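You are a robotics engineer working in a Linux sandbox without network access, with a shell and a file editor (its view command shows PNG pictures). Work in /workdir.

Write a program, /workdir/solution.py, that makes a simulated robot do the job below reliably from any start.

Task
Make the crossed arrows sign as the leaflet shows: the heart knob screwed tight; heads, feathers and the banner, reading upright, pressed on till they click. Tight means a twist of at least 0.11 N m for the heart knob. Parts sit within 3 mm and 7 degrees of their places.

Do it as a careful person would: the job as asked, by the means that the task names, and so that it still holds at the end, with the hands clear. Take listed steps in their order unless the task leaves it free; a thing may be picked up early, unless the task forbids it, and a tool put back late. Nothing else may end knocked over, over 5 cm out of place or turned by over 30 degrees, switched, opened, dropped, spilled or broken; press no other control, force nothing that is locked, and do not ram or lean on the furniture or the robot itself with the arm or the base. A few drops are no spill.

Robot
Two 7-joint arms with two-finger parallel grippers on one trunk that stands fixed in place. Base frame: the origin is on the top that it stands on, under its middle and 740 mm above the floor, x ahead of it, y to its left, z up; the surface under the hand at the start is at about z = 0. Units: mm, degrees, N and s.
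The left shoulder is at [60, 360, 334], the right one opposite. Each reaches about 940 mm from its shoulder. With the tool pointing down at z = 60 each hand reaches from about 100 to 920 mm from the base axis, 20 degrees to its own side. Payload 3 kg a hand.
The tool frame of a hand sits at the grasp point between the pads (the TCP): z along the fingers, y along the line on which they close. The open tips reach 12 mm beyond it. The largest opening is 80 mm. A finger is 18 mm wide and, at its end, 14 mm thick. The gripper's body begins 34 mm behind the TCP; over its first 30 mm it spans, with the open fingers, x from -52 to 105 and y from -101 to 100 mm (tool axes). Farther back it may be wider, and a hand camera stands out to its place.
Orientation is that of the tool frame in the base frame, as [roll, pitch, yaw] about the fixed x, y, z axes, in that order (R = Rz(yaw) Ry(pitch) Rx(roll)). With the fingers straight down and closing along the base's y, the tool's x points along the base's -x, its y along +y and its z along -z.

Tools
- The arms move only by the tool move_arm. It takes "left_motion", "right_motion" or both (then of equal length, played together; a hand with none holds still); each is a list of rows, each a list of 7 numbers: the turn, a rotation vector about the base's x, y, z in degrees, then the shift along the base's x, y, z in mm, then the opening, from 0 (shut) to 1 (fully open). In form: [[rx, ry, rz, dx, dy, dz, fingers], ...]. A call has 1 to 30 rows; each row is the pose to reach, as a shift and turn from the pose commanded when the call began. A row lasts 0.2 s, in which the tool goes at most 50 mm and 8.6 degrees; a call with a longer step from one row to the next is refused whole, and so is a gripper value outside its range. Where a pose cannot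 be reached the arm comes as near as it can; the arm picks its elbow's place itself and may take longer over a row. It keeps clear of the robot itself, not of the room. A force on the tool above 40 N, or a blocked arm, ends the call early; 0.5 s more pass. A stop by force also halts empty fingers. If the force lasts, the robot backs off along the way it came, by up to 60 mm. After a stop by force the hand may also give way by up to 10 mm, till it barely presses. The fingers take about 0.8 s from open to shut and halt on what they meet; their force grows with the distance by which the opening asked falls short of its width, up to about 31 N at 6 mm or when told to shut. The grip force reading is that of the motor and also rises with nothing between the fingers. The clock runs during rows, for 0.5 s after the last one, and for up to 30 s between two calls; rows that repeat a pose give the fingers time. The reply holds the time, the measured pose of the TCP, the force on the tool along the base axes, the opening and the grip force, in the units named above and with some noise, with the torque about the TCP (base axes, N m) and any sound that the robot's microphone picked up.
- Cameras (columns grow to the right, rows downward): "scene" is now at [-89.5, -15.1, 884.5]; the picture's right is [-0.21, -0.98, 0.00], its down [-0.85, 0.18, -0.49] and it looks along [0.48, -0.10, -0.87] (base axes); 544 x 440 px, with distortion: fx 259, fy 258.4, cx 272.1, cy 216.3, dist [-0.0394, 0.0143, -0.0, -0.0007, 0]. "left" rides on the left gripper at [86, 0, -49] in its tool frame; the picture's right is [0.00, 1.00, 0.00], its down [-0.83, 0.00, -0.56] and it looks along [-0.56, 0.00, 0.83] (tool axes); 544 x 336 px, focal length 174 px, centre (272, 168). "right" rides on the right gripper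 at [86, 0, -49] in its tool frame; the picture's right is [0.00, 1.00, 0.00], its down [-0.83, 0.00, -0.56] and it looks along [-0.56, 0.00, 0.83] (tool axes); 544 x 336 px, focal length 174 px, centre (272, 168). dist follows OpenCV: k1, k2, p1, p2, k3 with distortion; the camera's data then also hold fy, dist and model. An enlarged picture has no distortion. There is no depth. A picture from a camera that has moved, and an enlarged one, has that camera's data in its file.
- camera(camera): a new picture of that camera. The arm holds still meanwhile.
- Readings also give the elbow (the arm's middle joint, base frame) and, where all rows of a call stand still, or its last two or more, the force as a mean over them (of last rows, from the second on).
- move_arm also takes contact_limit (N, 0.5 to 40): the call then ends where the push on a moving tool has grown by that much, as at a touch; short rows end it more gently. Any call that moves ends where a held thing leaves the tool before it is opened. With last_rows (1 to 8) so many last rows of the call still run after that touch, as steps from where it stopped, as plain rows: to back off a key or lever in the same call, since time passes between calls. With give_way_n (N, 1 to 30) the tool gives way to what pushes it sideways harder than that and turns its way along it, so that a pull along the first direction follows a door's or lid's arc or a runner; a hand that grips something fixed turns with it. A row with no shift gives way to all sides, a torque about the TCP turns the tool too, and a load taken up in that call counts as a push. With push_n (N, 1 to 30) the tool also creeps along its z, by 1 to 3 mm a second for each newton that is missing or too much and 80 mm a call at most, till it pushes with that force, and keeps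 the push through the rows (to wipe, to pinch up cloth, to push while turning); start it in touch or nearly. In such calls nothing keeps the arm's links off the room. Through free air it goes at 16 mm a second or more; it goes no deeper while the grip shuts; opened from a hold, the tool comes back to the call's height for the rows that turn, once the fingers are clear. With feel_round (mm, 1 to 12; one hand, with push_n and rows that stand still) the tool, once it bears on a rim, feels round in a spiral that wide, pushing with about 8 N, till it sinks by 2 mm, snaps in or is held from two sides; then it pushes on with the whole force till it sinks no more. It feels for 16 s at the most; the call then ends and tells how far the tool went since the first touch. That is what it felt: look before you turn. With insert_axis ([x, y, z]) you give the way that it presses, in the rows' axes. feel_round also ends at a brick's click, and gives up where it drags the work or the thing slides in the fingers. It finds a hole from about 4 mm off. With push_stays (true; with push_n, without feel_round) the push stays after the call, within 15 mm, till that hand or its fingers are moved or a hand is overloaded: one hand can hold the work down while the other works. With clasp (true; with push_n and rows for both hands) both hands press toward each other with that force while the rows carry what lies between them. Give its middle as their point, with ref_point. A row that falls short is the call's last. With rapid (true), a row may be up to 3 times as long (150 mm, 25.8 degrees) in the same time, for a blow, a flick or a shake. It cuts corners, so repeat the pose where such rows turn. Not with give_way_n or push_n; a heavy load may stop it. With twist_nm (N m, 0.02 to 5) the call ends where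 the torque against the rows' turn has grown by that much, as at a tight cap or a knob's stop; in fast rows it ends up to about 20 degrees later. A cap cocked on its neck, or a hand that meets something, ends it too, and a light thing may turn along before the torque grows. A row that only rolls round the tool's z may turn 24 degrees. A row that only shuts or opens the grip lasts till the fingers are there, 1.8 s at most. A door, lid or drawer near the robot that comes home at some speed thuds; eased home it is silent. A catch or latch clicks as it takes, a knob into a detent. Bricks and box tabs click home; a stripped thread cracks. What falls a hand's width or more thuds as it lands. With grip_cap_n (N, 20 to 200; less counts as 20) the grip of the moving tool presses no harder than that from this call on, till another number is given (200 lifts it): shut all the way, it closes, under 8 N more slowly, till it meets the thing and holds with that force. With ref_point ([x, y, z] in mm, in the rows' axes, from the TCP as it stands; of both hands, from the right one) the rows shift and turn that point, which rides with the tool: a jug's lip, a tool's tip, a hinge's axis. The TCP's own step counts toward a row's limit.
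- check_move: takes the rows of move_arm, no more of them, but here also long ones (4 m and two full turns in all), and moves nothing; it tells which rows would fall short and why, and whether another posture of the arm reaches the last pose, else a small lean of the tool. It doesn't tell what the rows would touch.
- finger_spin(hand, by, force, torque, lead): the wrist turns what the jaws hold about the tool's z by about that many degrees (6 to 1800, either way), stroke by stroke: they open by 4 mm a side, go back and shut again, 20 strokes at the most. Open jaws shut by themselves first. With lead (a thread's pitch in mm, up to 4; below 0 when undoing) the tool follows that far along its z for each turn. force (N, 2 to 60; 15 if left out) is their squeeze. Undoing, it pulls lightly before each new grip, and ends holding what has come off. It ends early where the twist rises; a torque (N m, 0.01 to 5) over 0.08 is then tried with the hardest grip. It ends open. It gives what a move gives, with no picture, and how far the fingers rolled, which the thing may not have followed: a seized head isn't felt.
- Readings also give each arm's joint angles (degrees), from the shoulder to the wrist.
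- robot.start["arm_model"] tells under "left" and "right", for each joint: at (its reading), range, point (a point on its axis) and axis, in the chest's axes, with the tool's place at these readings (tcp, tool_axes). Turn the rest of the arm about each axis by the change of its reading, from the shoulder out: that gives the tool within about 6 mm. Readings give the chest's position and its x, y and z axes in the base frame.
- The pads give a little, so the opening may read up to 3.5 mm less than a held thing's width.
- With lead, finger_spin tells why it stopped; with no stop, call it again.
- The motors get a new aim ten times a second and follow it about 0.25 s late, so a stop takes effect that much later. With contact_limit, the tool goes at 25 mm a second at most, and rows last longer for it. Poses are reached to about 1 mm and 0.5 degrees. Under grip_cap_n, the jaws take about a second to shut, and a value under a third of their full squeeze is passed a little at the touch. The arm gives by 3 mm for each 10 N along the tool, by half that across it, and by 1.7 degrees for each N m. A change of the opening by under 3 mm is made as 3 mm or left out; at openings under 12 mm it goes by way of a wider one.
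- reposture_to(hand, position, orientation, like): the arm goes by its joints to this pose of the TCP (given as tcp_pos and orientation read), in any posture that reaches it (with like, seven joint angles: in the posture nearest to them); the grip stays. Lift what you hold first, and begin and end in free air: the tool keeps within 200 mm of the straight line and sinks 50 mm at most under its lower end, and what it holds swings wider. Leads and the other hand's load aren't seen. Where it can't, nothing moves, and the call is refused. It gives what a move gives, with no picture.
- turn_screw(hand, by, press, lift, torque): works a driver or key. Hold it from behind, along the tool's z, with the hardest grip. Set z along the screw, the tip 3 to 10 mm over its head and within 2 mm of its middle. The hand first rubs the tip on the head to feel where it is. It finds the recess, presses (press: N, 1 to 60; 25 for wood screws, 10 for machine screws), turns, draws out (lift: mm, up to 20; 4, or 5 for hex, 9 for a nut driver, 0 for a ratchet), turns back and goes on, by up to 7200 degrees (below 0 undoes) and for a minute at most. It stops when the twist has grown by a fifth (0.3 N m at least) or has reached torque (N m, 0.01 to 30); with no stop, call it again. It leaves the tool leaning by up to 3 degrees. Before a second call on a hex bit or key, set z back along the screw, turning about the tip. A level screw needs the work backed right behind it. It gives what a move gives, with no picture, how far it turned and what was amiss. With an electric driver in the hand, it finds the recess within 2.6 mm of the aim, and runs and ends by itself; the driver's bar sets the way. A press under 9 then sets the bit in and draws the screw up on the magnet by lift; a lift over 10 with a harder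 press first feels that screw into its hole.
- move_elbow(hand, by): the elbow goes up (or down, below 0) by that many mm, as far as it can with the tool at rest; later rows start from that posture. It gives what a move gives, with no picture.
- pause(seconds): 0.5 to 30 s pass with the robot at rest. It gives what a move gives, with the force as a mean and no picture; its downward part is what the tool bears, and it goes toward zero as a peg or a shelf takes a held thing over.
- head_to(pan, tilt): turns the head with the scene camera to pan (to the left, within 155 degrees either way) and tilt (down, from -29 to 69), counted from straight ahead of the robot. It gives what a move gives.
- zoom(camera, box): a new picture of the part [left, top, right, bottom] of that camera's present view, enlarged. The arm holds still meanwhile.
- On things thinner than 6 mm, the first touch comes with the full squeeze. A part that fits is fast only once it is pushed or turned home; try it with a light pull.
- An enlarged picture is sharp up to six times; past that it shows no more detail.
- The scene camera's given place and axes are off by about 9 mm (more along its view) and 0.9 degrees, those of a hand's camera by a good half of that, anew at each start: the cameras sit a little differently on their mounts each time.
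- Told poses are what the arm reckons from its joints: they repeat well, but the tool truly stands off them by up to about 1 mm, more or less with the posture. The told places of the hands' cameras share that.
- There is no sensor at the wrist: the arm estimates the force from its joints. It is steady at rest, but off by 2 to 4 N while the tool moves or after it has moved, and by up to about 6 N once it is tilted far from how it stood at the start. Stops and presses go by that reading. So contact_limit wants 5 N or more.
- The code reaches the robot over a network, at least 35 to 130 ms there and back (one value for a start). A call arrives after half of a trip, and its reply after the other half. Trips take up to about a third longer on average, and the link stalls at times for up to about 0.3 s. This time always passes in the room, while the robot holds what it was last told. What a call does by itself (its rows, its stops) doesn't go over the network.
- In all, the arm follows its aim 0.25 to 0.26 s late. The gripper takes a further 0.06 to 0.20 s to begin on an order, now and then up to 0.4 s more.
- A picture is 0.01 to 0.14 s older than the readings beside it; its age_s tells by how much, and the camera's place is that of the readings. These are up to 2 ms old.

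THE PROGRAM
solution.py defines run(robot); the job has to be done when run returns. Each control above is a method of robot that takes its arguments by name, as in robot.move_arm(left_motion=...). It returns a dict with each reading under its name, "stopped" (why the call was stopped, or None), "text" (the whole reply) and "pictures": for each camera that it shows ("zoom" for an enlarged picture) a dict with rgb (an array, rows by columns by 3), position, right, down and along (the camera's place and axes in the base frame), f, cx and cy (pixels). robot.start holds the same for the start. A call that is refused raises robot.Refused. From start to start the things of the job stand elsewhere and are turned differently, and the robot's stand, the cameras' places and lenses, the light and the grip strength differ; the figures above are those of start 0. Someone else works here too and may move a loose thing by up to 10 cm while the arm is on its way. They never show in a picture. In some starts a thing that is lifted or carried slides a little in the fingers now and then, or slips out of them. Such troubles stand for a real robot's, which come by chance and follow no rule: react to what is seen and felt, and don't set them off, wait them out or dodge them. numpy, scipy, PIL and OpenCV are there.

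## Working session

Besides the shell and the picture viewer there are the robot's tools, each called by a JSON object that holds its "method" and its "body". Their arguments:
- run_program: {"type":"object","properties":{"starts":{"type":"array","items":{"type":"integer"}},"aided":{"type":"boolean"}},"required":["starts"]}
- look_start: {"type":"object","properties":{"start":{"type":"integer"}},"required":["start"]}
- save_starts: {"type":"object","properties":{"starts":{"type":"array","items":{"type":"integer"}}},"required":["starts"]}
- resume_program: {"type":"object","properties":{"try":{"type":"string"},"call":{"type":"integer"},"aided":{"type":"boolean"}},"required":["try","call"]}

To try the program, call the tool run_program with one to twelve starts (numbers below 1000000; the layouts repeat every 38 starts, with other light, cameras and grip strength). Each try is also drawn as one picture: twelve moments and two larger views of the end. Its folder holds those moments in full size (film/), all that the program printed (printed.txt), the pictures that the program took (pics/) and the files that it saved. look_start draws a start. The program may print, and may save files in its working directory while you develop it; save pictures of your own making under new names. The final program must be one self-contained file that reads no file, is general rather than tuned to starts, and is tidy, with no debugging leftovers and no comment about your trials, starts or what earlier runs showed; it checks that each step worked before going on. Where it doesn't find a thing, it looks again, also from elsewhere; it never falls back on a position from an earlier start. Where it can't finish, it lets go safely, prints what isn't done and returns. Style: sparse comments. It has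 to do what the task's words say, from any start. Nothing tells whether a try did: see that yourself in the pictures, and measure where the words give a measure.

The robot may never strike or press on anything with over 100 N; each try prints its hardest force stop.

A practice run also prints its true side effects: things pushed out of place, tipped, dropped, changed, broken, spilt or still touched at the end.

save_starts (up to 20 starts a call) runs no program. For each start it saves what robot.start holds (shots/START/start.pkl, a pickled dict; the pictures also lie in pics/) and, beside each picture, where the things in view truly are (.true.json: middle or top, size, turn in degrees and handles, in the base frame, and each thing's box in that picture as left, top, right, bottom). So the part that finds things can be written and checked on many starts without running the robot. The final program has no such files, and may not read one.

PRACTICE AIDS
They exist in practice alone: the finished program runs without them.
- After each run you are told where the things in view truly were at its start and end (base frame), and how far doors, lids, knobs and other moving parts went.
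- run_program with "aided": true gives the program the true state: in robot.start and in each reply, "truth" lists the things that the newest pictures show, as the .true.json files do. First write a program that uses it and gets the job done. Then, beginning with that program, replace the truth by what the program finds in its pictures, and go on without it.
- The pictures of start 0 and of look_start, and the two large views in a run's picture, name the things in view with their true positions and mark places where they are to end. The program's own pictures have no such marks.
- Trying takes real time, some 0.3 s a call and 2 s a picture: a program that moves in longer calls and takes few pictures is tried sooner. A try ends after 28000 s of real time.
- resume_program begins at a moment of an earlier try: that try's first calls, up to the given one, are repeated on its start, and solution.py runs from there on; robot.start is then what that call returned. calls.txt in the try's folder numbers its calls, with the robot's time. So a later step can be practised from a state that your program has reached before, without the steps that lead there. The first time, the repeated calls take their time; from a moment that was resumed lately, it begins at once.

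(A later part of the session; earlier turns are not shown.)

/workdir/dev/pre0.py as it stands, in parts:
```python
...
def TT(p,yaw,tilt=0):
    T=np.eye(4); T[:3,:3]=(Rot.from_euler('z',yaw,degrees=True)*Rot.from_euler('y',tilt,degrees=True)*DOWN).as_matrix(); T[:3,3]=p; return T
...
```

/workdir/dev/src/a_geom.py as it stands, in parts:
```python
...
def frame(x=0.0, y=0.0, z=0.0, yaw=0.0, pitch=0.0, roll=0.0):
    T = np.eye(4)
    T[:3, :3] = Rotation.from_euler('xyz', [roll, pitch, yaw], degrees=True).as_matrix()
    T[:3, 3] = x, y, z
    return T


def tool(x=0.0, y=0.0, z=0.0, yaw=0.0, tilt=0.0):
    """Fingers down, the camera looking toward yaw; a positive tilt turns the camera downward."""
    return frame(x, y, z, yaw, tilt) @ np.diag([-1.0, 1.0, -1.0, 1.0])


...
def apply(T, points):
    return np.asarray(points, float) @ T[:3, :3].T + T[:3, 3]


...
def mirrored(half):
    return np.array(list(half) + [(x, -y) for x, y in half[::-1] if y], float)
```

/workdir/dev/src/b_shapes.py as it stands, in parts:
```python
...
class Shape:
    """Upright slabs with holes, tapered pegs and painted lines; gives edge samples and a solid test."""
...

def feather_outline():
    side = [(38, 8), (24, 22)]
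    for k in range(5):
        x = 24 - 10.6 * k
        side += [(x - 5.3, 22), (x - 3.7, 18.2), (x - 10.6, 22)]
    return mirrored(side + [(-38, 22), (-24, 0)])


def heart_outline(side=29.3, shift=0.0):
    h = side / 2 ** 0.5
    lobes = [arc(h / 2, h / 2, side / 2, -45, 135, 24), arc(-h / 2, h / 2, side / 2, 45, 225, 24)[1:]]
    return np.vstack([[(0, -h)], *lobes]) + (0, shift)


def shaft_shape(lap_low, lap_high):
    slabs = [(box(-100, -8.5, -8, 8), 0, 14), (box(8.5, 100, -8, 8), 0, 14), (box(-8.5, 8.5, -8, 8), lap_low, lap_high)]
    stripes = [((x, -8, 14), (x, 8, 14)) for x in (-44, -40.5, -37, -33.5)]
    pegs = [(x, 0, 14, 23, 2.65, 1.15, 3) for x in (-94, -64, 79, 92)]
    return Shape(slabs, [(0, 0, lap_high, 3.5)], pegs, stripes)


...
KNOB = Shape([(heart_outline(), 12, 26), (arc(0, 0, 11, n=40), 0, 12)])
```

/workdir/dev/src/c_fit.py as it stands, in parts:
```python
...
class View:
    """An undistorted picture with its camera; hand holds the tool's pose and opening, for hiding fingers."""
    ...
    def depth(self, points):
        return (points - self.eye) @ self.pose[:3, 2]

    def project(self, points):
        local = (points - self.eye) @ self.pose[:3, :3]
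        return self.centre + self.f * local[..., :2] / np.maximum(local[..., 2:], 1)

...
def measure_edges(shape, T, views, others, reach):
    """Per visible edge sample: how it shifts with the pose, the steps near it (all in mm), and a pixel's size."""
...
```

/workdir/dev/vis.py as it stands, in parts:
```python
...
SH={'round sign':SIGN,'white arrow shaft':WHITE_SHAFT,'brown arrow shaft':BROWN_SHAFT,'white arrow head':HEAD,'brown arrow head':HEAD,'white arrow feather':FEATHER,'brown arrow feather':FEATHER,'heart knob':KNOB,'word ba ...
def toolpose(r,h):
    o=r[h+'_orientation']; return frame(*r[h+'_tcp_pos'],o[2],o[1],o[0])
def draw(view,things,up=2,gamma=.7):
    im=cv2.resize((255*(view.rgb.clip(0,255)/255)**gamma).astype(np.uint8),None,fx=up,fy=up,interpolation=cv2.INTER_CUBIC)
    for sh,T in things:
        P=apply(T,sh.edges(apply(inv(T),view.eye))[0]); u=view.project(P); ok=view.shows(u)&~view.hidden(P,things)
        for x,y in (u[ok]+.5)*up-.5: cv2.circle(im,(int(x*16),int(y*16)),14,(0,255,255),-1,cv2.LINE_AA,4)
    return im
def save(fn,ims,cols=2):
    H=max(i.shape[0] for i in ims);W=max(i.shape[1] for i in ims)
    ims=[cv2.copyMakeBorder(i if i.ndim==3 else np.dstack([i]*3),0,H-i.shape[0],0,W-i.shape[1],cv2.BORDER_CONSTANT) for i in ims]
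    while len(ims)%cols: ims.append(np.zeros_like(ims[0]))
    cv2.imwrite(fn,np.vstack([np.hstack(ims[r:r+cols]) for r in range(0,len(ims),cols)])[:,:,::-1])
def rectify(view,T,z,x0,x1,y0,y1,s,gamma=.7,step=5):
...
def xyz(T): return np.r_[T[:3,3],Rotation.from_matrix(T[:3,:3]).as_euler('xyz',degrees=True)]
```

View /workdir/dev/v.png

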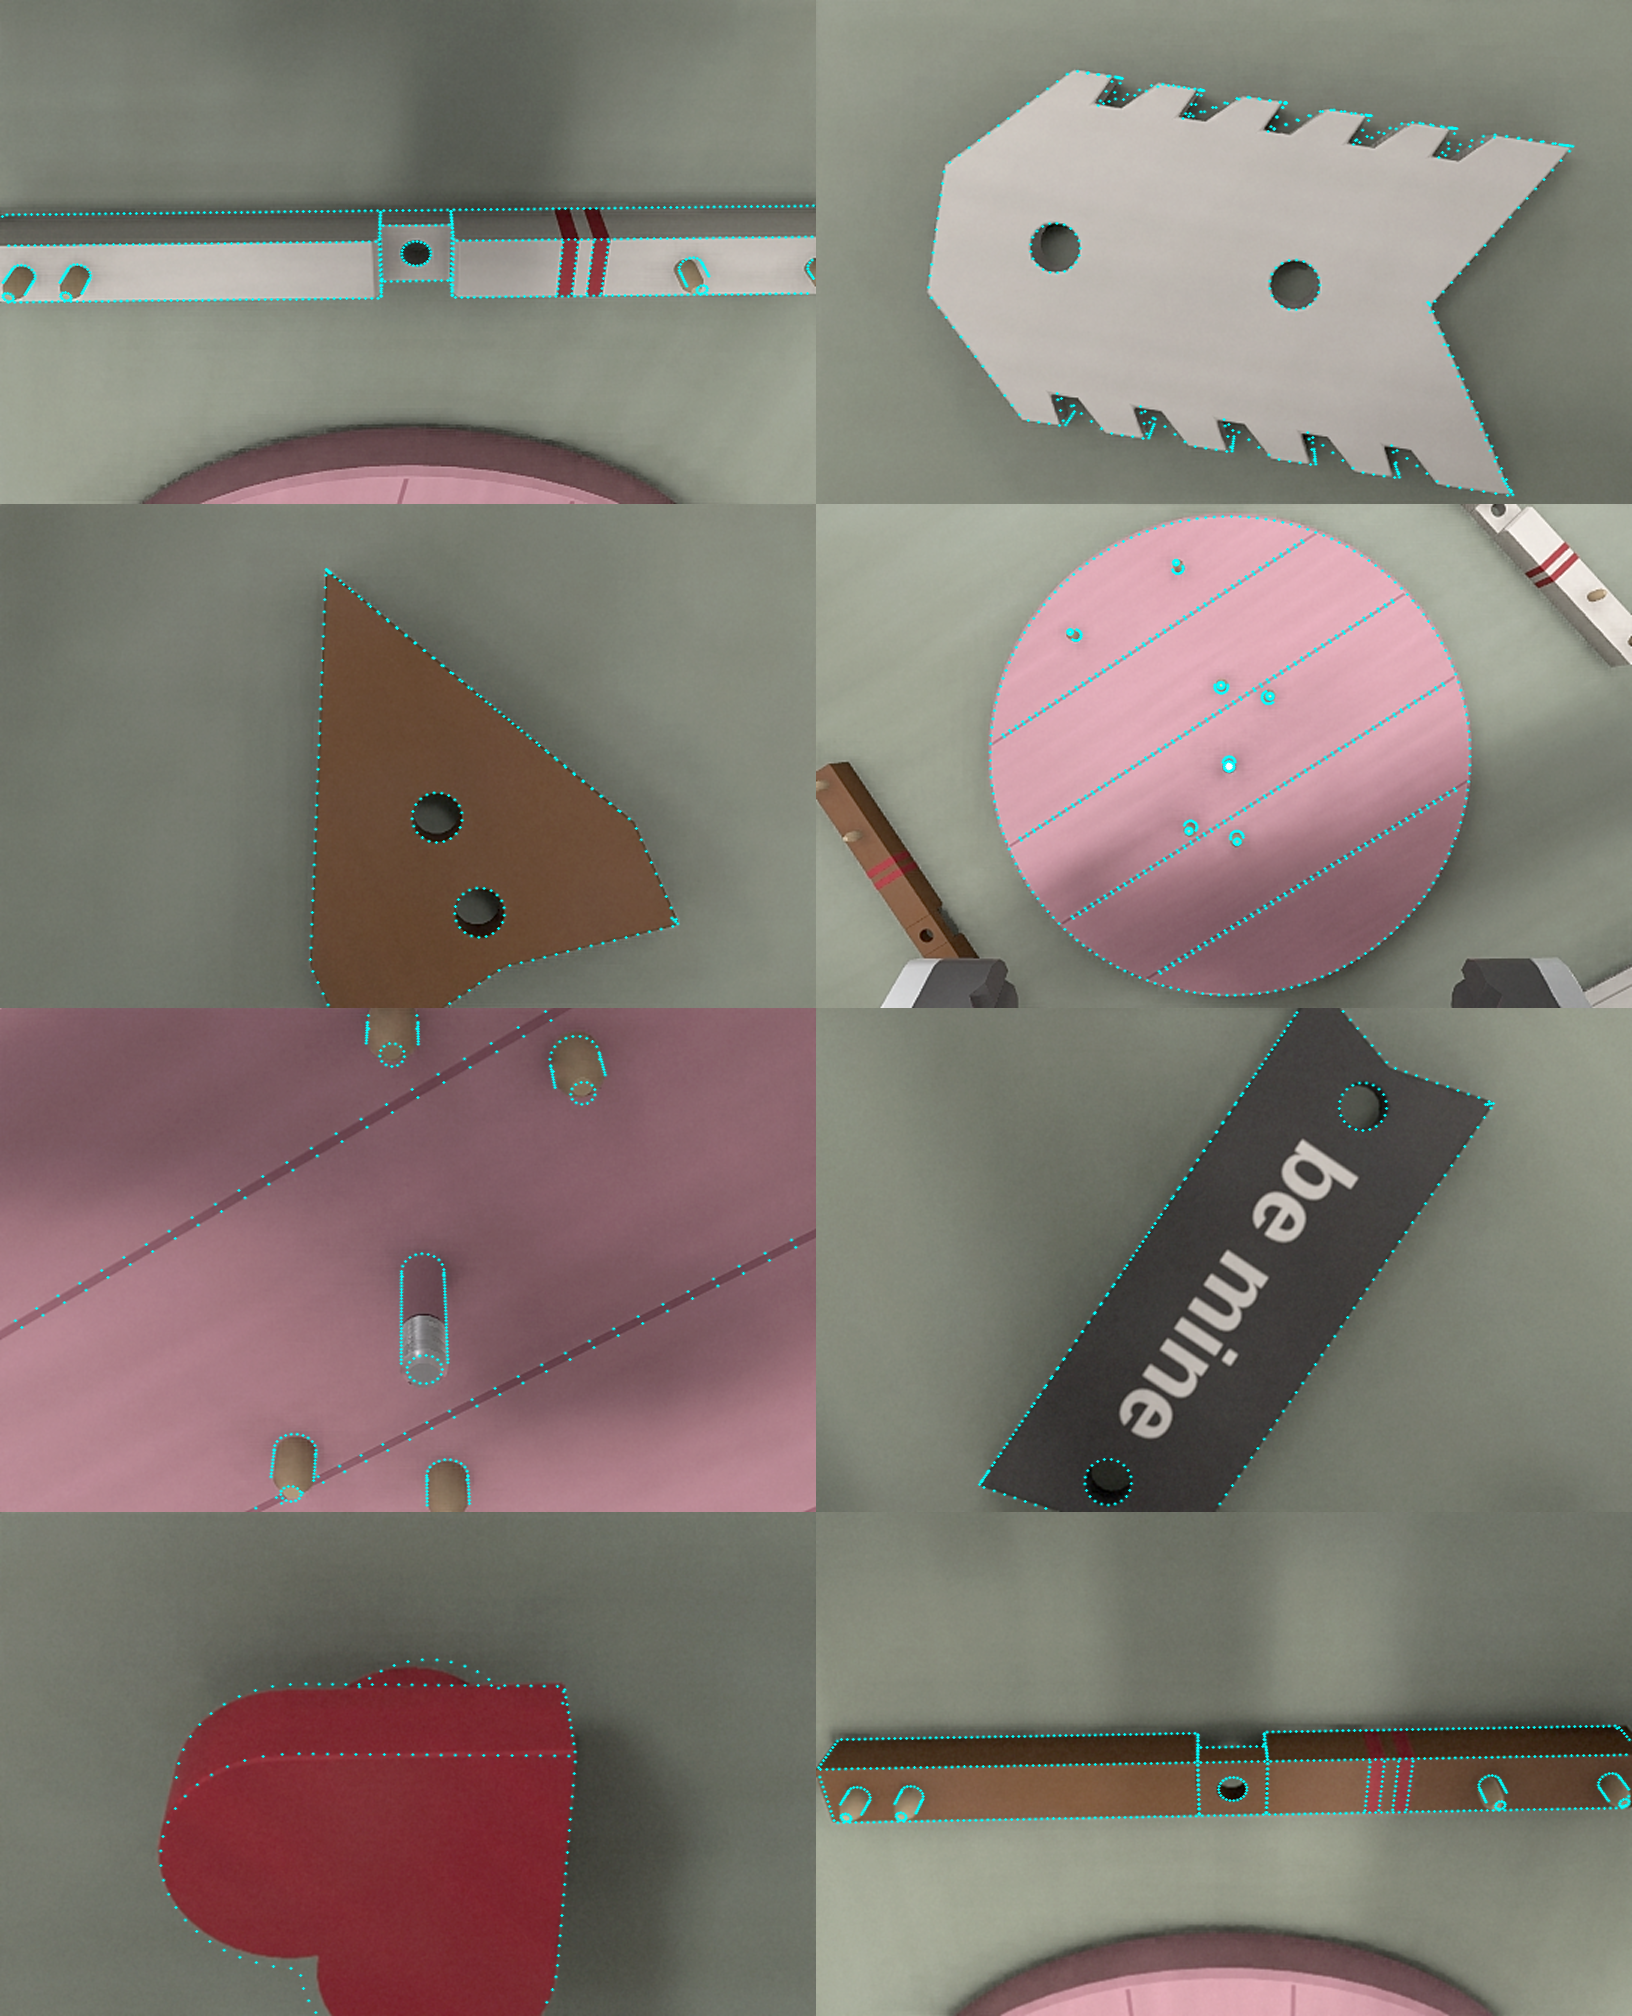

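```bash
cd /workdir; cat > dev/t2.py <<'E'
from vis import *
L=pickle.load(open('runs/005_start0/log.pkl','rb'))
tr={t['name']:t for t in json.load(open('shots/0/pics/000_scene.true.json'))['things']}
def get(i,sp=.5):
    l=L[i]; t=tr[l['tag']]; sh=SH[l['tag']]; T=frame(*t['centre'][:2],0,t['yaw'])
    hand=(toolpose(l['r'],l['h']),80)
    V=[View(l['full'],hand=hand),View(l['zoom'],hand=hand)]
    T1,s1=fit(sh,T,V[:1],[10,10,8,0,0,10],reach=12)
    T2,s2=fit(sh,T1,V[1:],[10,10,8,sp,sp,10],reach=3)
    return V[1],T2
ims=[]
v,T=get(3,.01); ims.append(rectify(v,T,10,-42,42,-5,25,18,step=2))
v,T=get(15,.01); ims.append(rectify(v,T,26,-42,42,-24,30,18,step=2)[:,:])
save('dev/v.png',ims,1)
L8=pickle.load(open('runs/008_start0/log.pkl','rb'))
save('dev/v2.png',[cv2.resize((255*(L8[i]['zoom']['rgb']/255)**.6).astype(np.uint8),None,fx=1.4,fy=1.4) for i in (12,13,14,15)],2)
E
python3 dev/t2.py
```

```text
(no output)
```

View /workdir/dev/v.png

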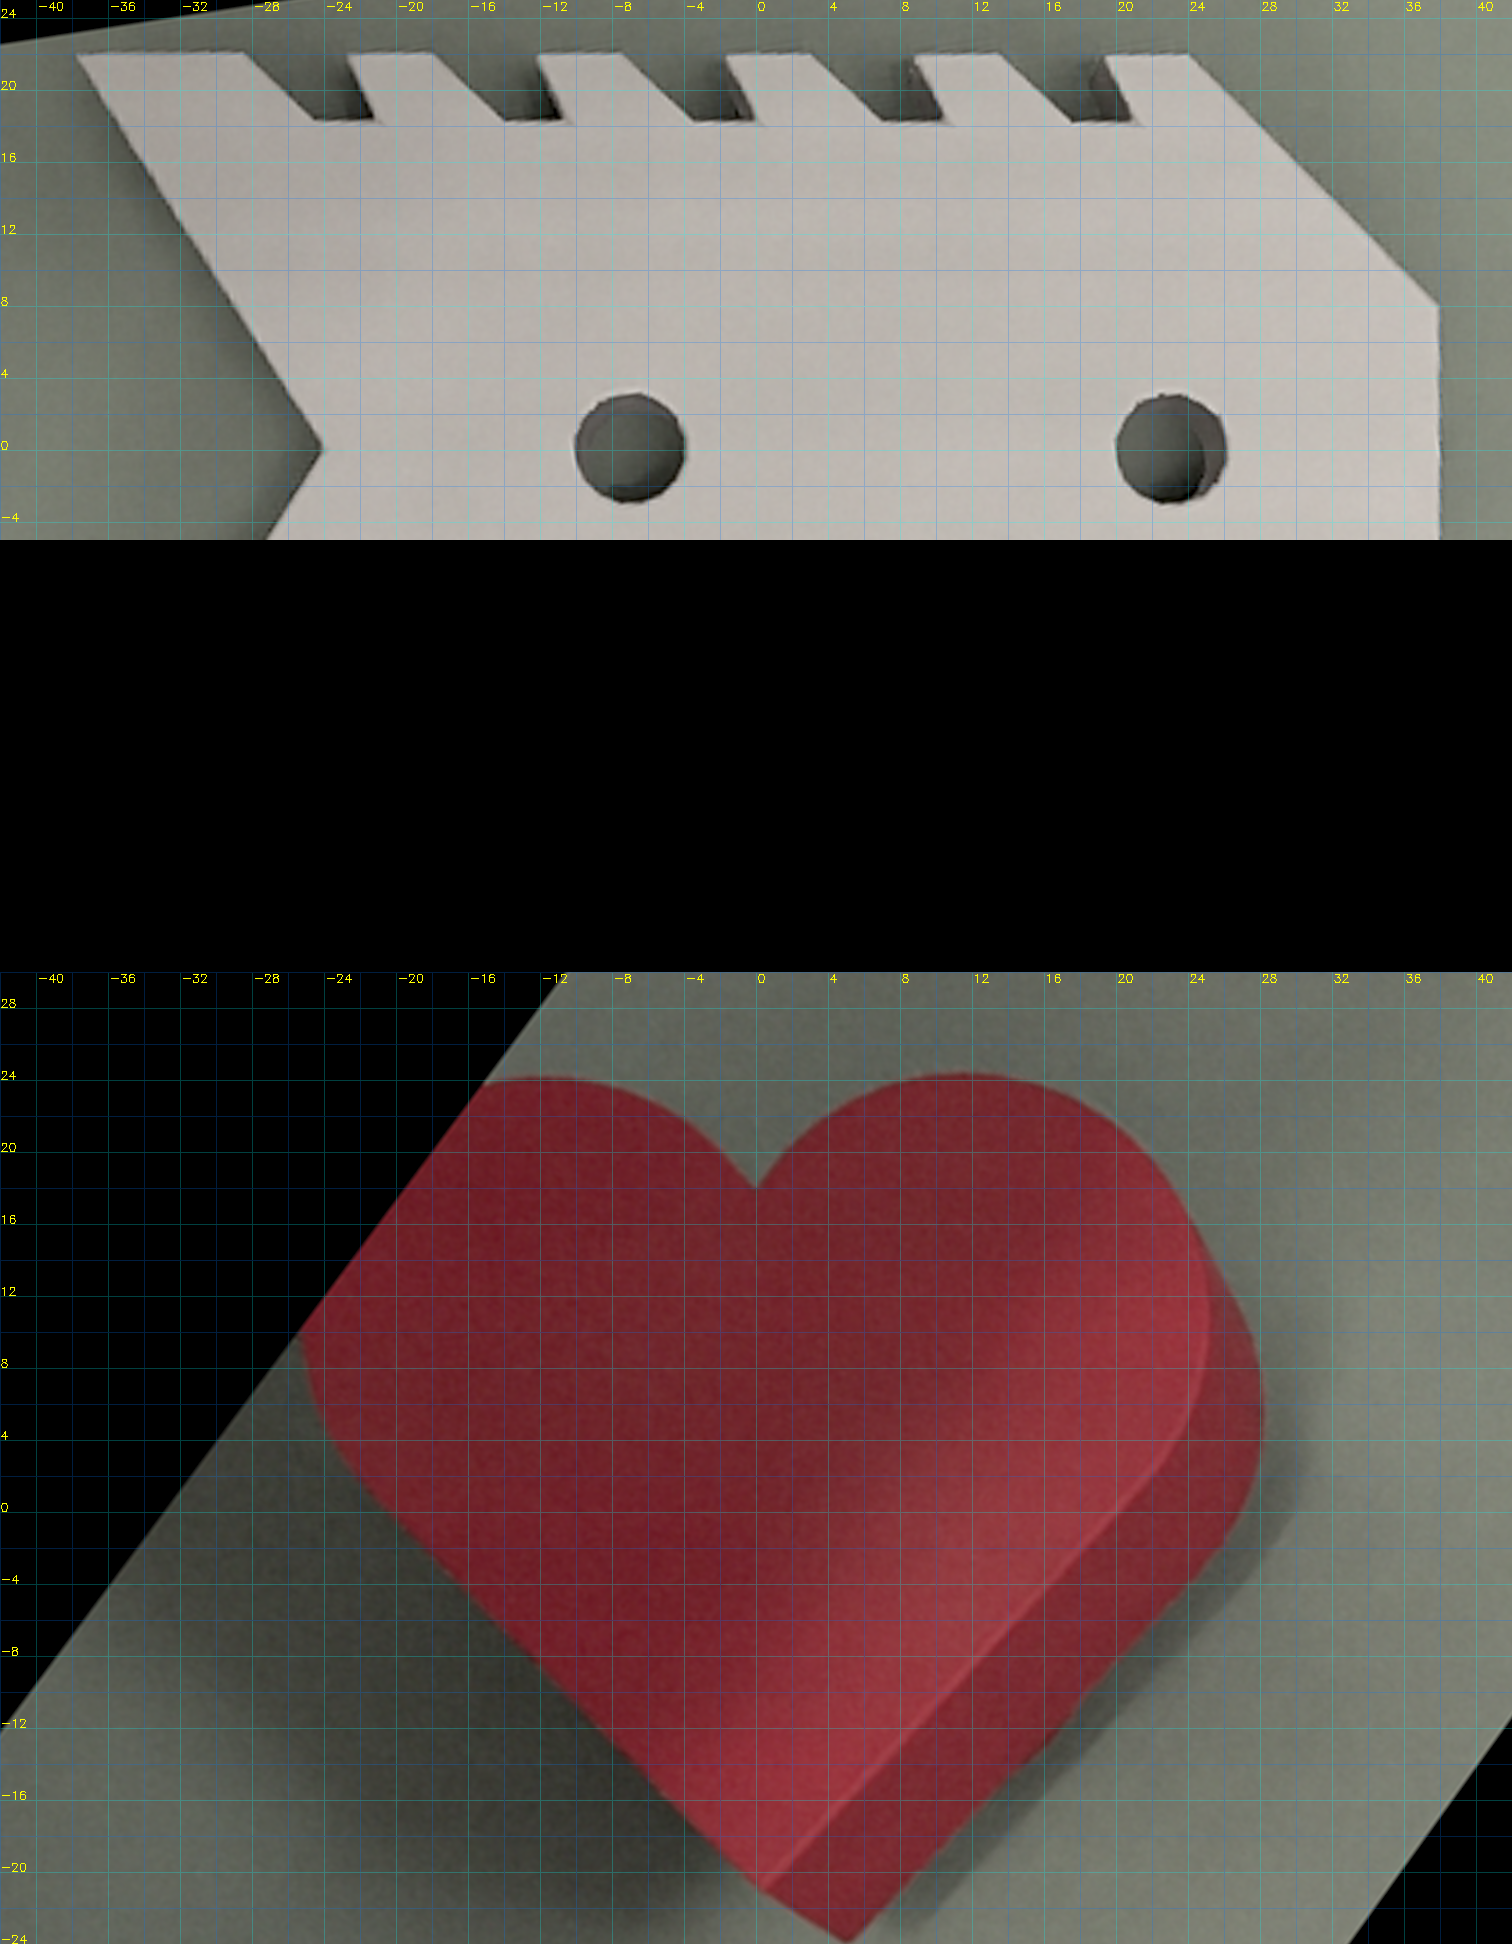

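View /workdir/dev/v2.png

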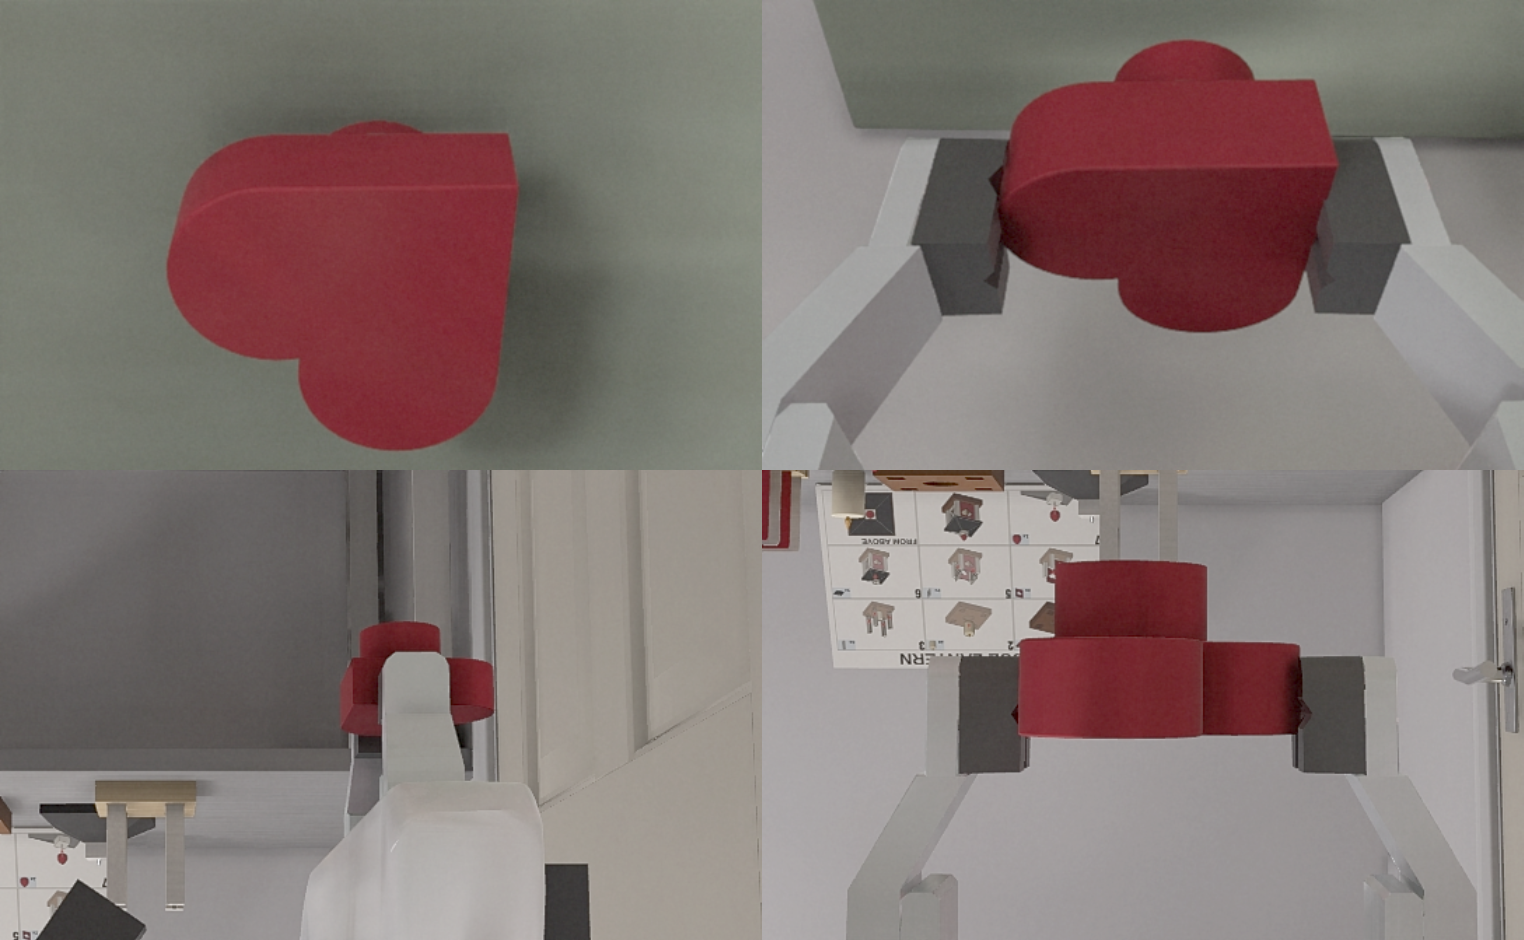

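```bash
cd /workdir; python3 - <<'E'
import re
s=open('dev/src/b_shapes.py').read()
s=s[:s.index('def feather_outline')]+'''def feather_outline():
    notches = [(x - 10.5 * k, y) for k in range(5) for x, y in ((19.3, 22), (20.9, 18.3), (17.5, 18.3), (13.5, 22))]
    return mirrored([(38, 8), (24, 22), *notches, (-38, 22), (-24, 0)])


def heart_outline(x=11.5, y=9.0, r=13.5, tip=-22.5):
    first = np.degrees(np.arctan2(tip - y, -x) + np.arccos(r / np.hypot(x, y - tip)))
    lobe = arc(x, y, r, first, np.degrees(np.arccos(-x / r)), 24)
    return np.vstack([[(0, tip)], lobe, lobe[-2::-1] * (-1, 1)])


'''+s[s.index('def shaft_shape'):]
open('dev/src/b_shapes.py','w').write(s)
E
cat > dev/t3.py <<'E'
from vis import *
L=pickle.load(open('runs/005_start0/log.pkl','rb'));L8=pickle.load(open('runs/008_start0/log.pkl','rb'))
def resid(sh,T,V):
    sl,wh,st,px=measure_edges(sh,T,V,[],1.0)
    o=st*np.exp(-(wh/np.maximum(.3,px*1.5)[:,None])**2/2); aim=(o*wh).sum(1)/(o.sum(1)+1e-9); w=o.sum(1)/(o.sum(1)+.15)
    return (w*np.minimum(aim**2,.25)+(1-w)*.25).mean()
cases=[]
for l,T in [(L[15],None),(L[16],None),(L[17],None),(L8[12],None),(L8[13],1),(L8[15],1),(L8[14],1)]:
    H=toolpose(l['r'],'right'); w=l['r']['right_width']
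    V=[View(l['full'],hand=(H,w) if l['h']=='right' else None),View(l['zoom'],hand=(H,w) if l['h']=='right' else None)]
    if T is None: T=frame(628,-403,0,-134)
    else: T=H@inv(tool(4,4,26,135+180))
    best=max((fit(KNOB,TT,V[1:],[10,10,10,1,1,5],reach=12) for TT in ([T] if len(cases)<4 else [H@inv(tool(4,4,26,a)) for a in(135,315,-45,45)])),key=lambda r:r[1])
    print(best[1],xyz(best[0])); cases.append([V[1:],best[0]])
def mk(p): return Shape([(heart_outline(p[0],p[1],25-p[0],p[2]),p[4],26),(arc(0,0,p[3],n=40),0,p[4])],step=1)
def cost(p):
    sh=mk(p); c=0
    for V,T in cases[:6]:
        T2,s=fit(sh,T,V,[5,5,5,1,1,3],reach=1.5); c+=resid(sh,T2,V)
    return c
r=optimize.minimize(cost,[11.5,9,-22.5,11,12],method='Nelder-Mead',options=dict(maxfev=160,initial_simplex=np.array([11.5,9,-22.5,11,12])+np.vstack([np.zeros(5),np.eye(5)*.5])))
print(r.x,r.fun,cost([11.5,9,-22.5,11,12]))
sh=mk(r.x)
save('dev/v.png',[draw(V[0],[(sh,fit(sh,T,V,[5,5,5,1,1,3],reach=1.5)[0])],1.4) for V,T in cases[1:7]])
E
time python3 dev/t3.py
```

```text
0.9754098360655737 [ 633.09 -402.12   -5.63    0.6     0.38 -134.36]
0.9426229508196722 [ 635.55 -402.46   -3.29    0.1     0.02 -134.71]
0.9161676646706587 [ 637.04 -407.75   -2.39    0.79    0.04 -134.73]
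0.927007299270073 [ 635.22 -402.55   -4.23    0.46   -0.06 -134.7 ]
0.8461538461538461 [ 634.9  -400.66   75.62    0.28   -0.48 -134.63]
0.9529411764705882 [ 375.36 -196.01  277.33    0.25   -0.16  -49.74]
0.6533333333333333 [ 452.97 -393.72  176.96   -0.12   -0.66 -135.16]
[ 11.59   8.84 -22.45  10.77  12.38] 0.36415020870079556 0.395467020600078
real	0m18.713s
user	0m19.250s
sys	0m0.124s
```

View /workdir/dev/v.png

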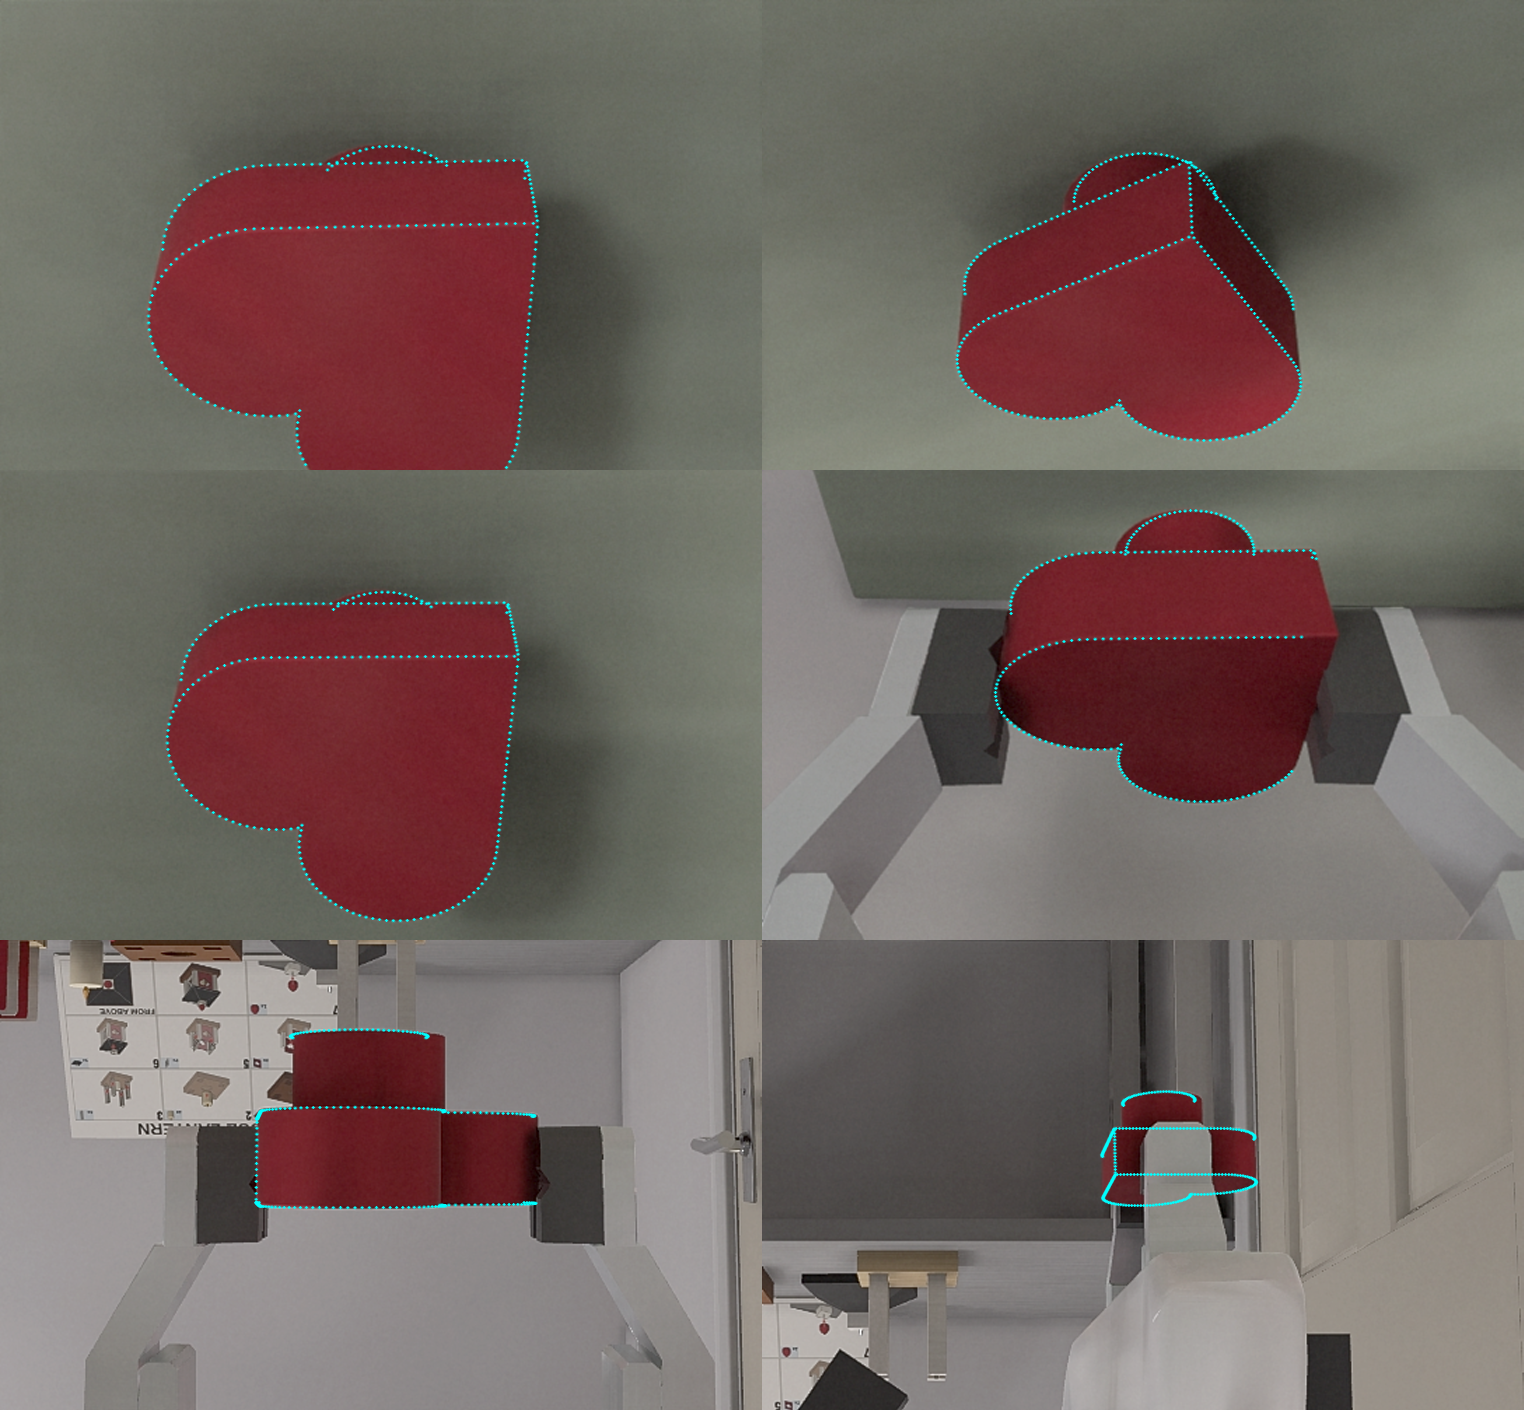

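```bash
cd /workdir; sed -i 's/\[11.5,9,-22.5,11,12\]/[11.5,7.6,-23.9,11.7,12]/g; s/T2,s=fit(sh,T,V,\[5,5,5,1,1,3\],reach=1.5)/T2,s=fit(sh,T@frame(y=1.4),V,[5,5,5,1,1,3],reach=1.5)/; s/fit(sh,T,V,\[5,5,5,1,1,3\],reach=1.5)\[0\]/fit(sh,T@frame(y=1.4),V,[5,5,5,1,1,3],reach=1.5)[0]/' dev/t3.py; python3 dev/t3.py | tail -1
cat > dev/t4.py <<'E'
from vis import *
L=pickle.load(open('runs/005_start0/log.pkl','rb'));L8=pickle.load(open('runs/008_start0/log.pkl','rb'))
tr={t['name']:t for t in json.load(open('shots/0/pics/000_scene.true.json'))['things']}
def get(i,sp=.5):
    l=L[i]; t=tr[l['tag']]; sh=SH[l['tag']]; T=frame(*t['centre'][:2],0,t['yaw'])
    hand=(toolpose(l['r'],l['h']),80)
    V=[View(l['full'],hand=hand),View(l['zoom'],hand=hand)]
    T1,s1=fit(sh,T,V[:1],[10,10,8,1,1,10],reach=12)
    T2,s2=fit(sh,T1,V,[10,10,8,sp,sp,10],reach=3)
    return V[1],T2,sh
def crop(i,p,r=9,up=None):
    v,T,sh=get(i); u=v.project(apply(T,p)); k=v.f/v.depth(apply(T,p)); up=380/(2*r*k)
    im=draw(v,[(sh,T)],up); im=cv2.copyMakeBorder(im,400,400,400,400,0); c=((u+.5)*up).astype(int)+400
    return im[c[1]-190:c[1]+190,c[0]-190:c[0]+190]
g=apply(frame(yaw=45),[(x,y,23) for x in(-36,36) for y in(-12,12)])
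ims=[crop(1,(79,0,18)),crop(1,(-64,0,18)),crop(11,(92,0,18)),crop(11,(-94,0,18)),crop(0,(85,0,18),12),crop(10,(85,0,18),12),crop(2,(0,0,10),14),crop(12,(0,0,10),14)]+[crop(9,p) for p in g]+[crop(9,(0,0,30),14),crop(7,(30,-94,22)),crop(7,(-30,-94,22)),crop(2,(-38,0,10),14)]
save('dev/v2.png',ims,4)
E
python3 dev/t4.py
```

```text
[ 11.57   7.43 -24.08  12.01  12.27] 0.3279171419727471 0.36743159226268596
```

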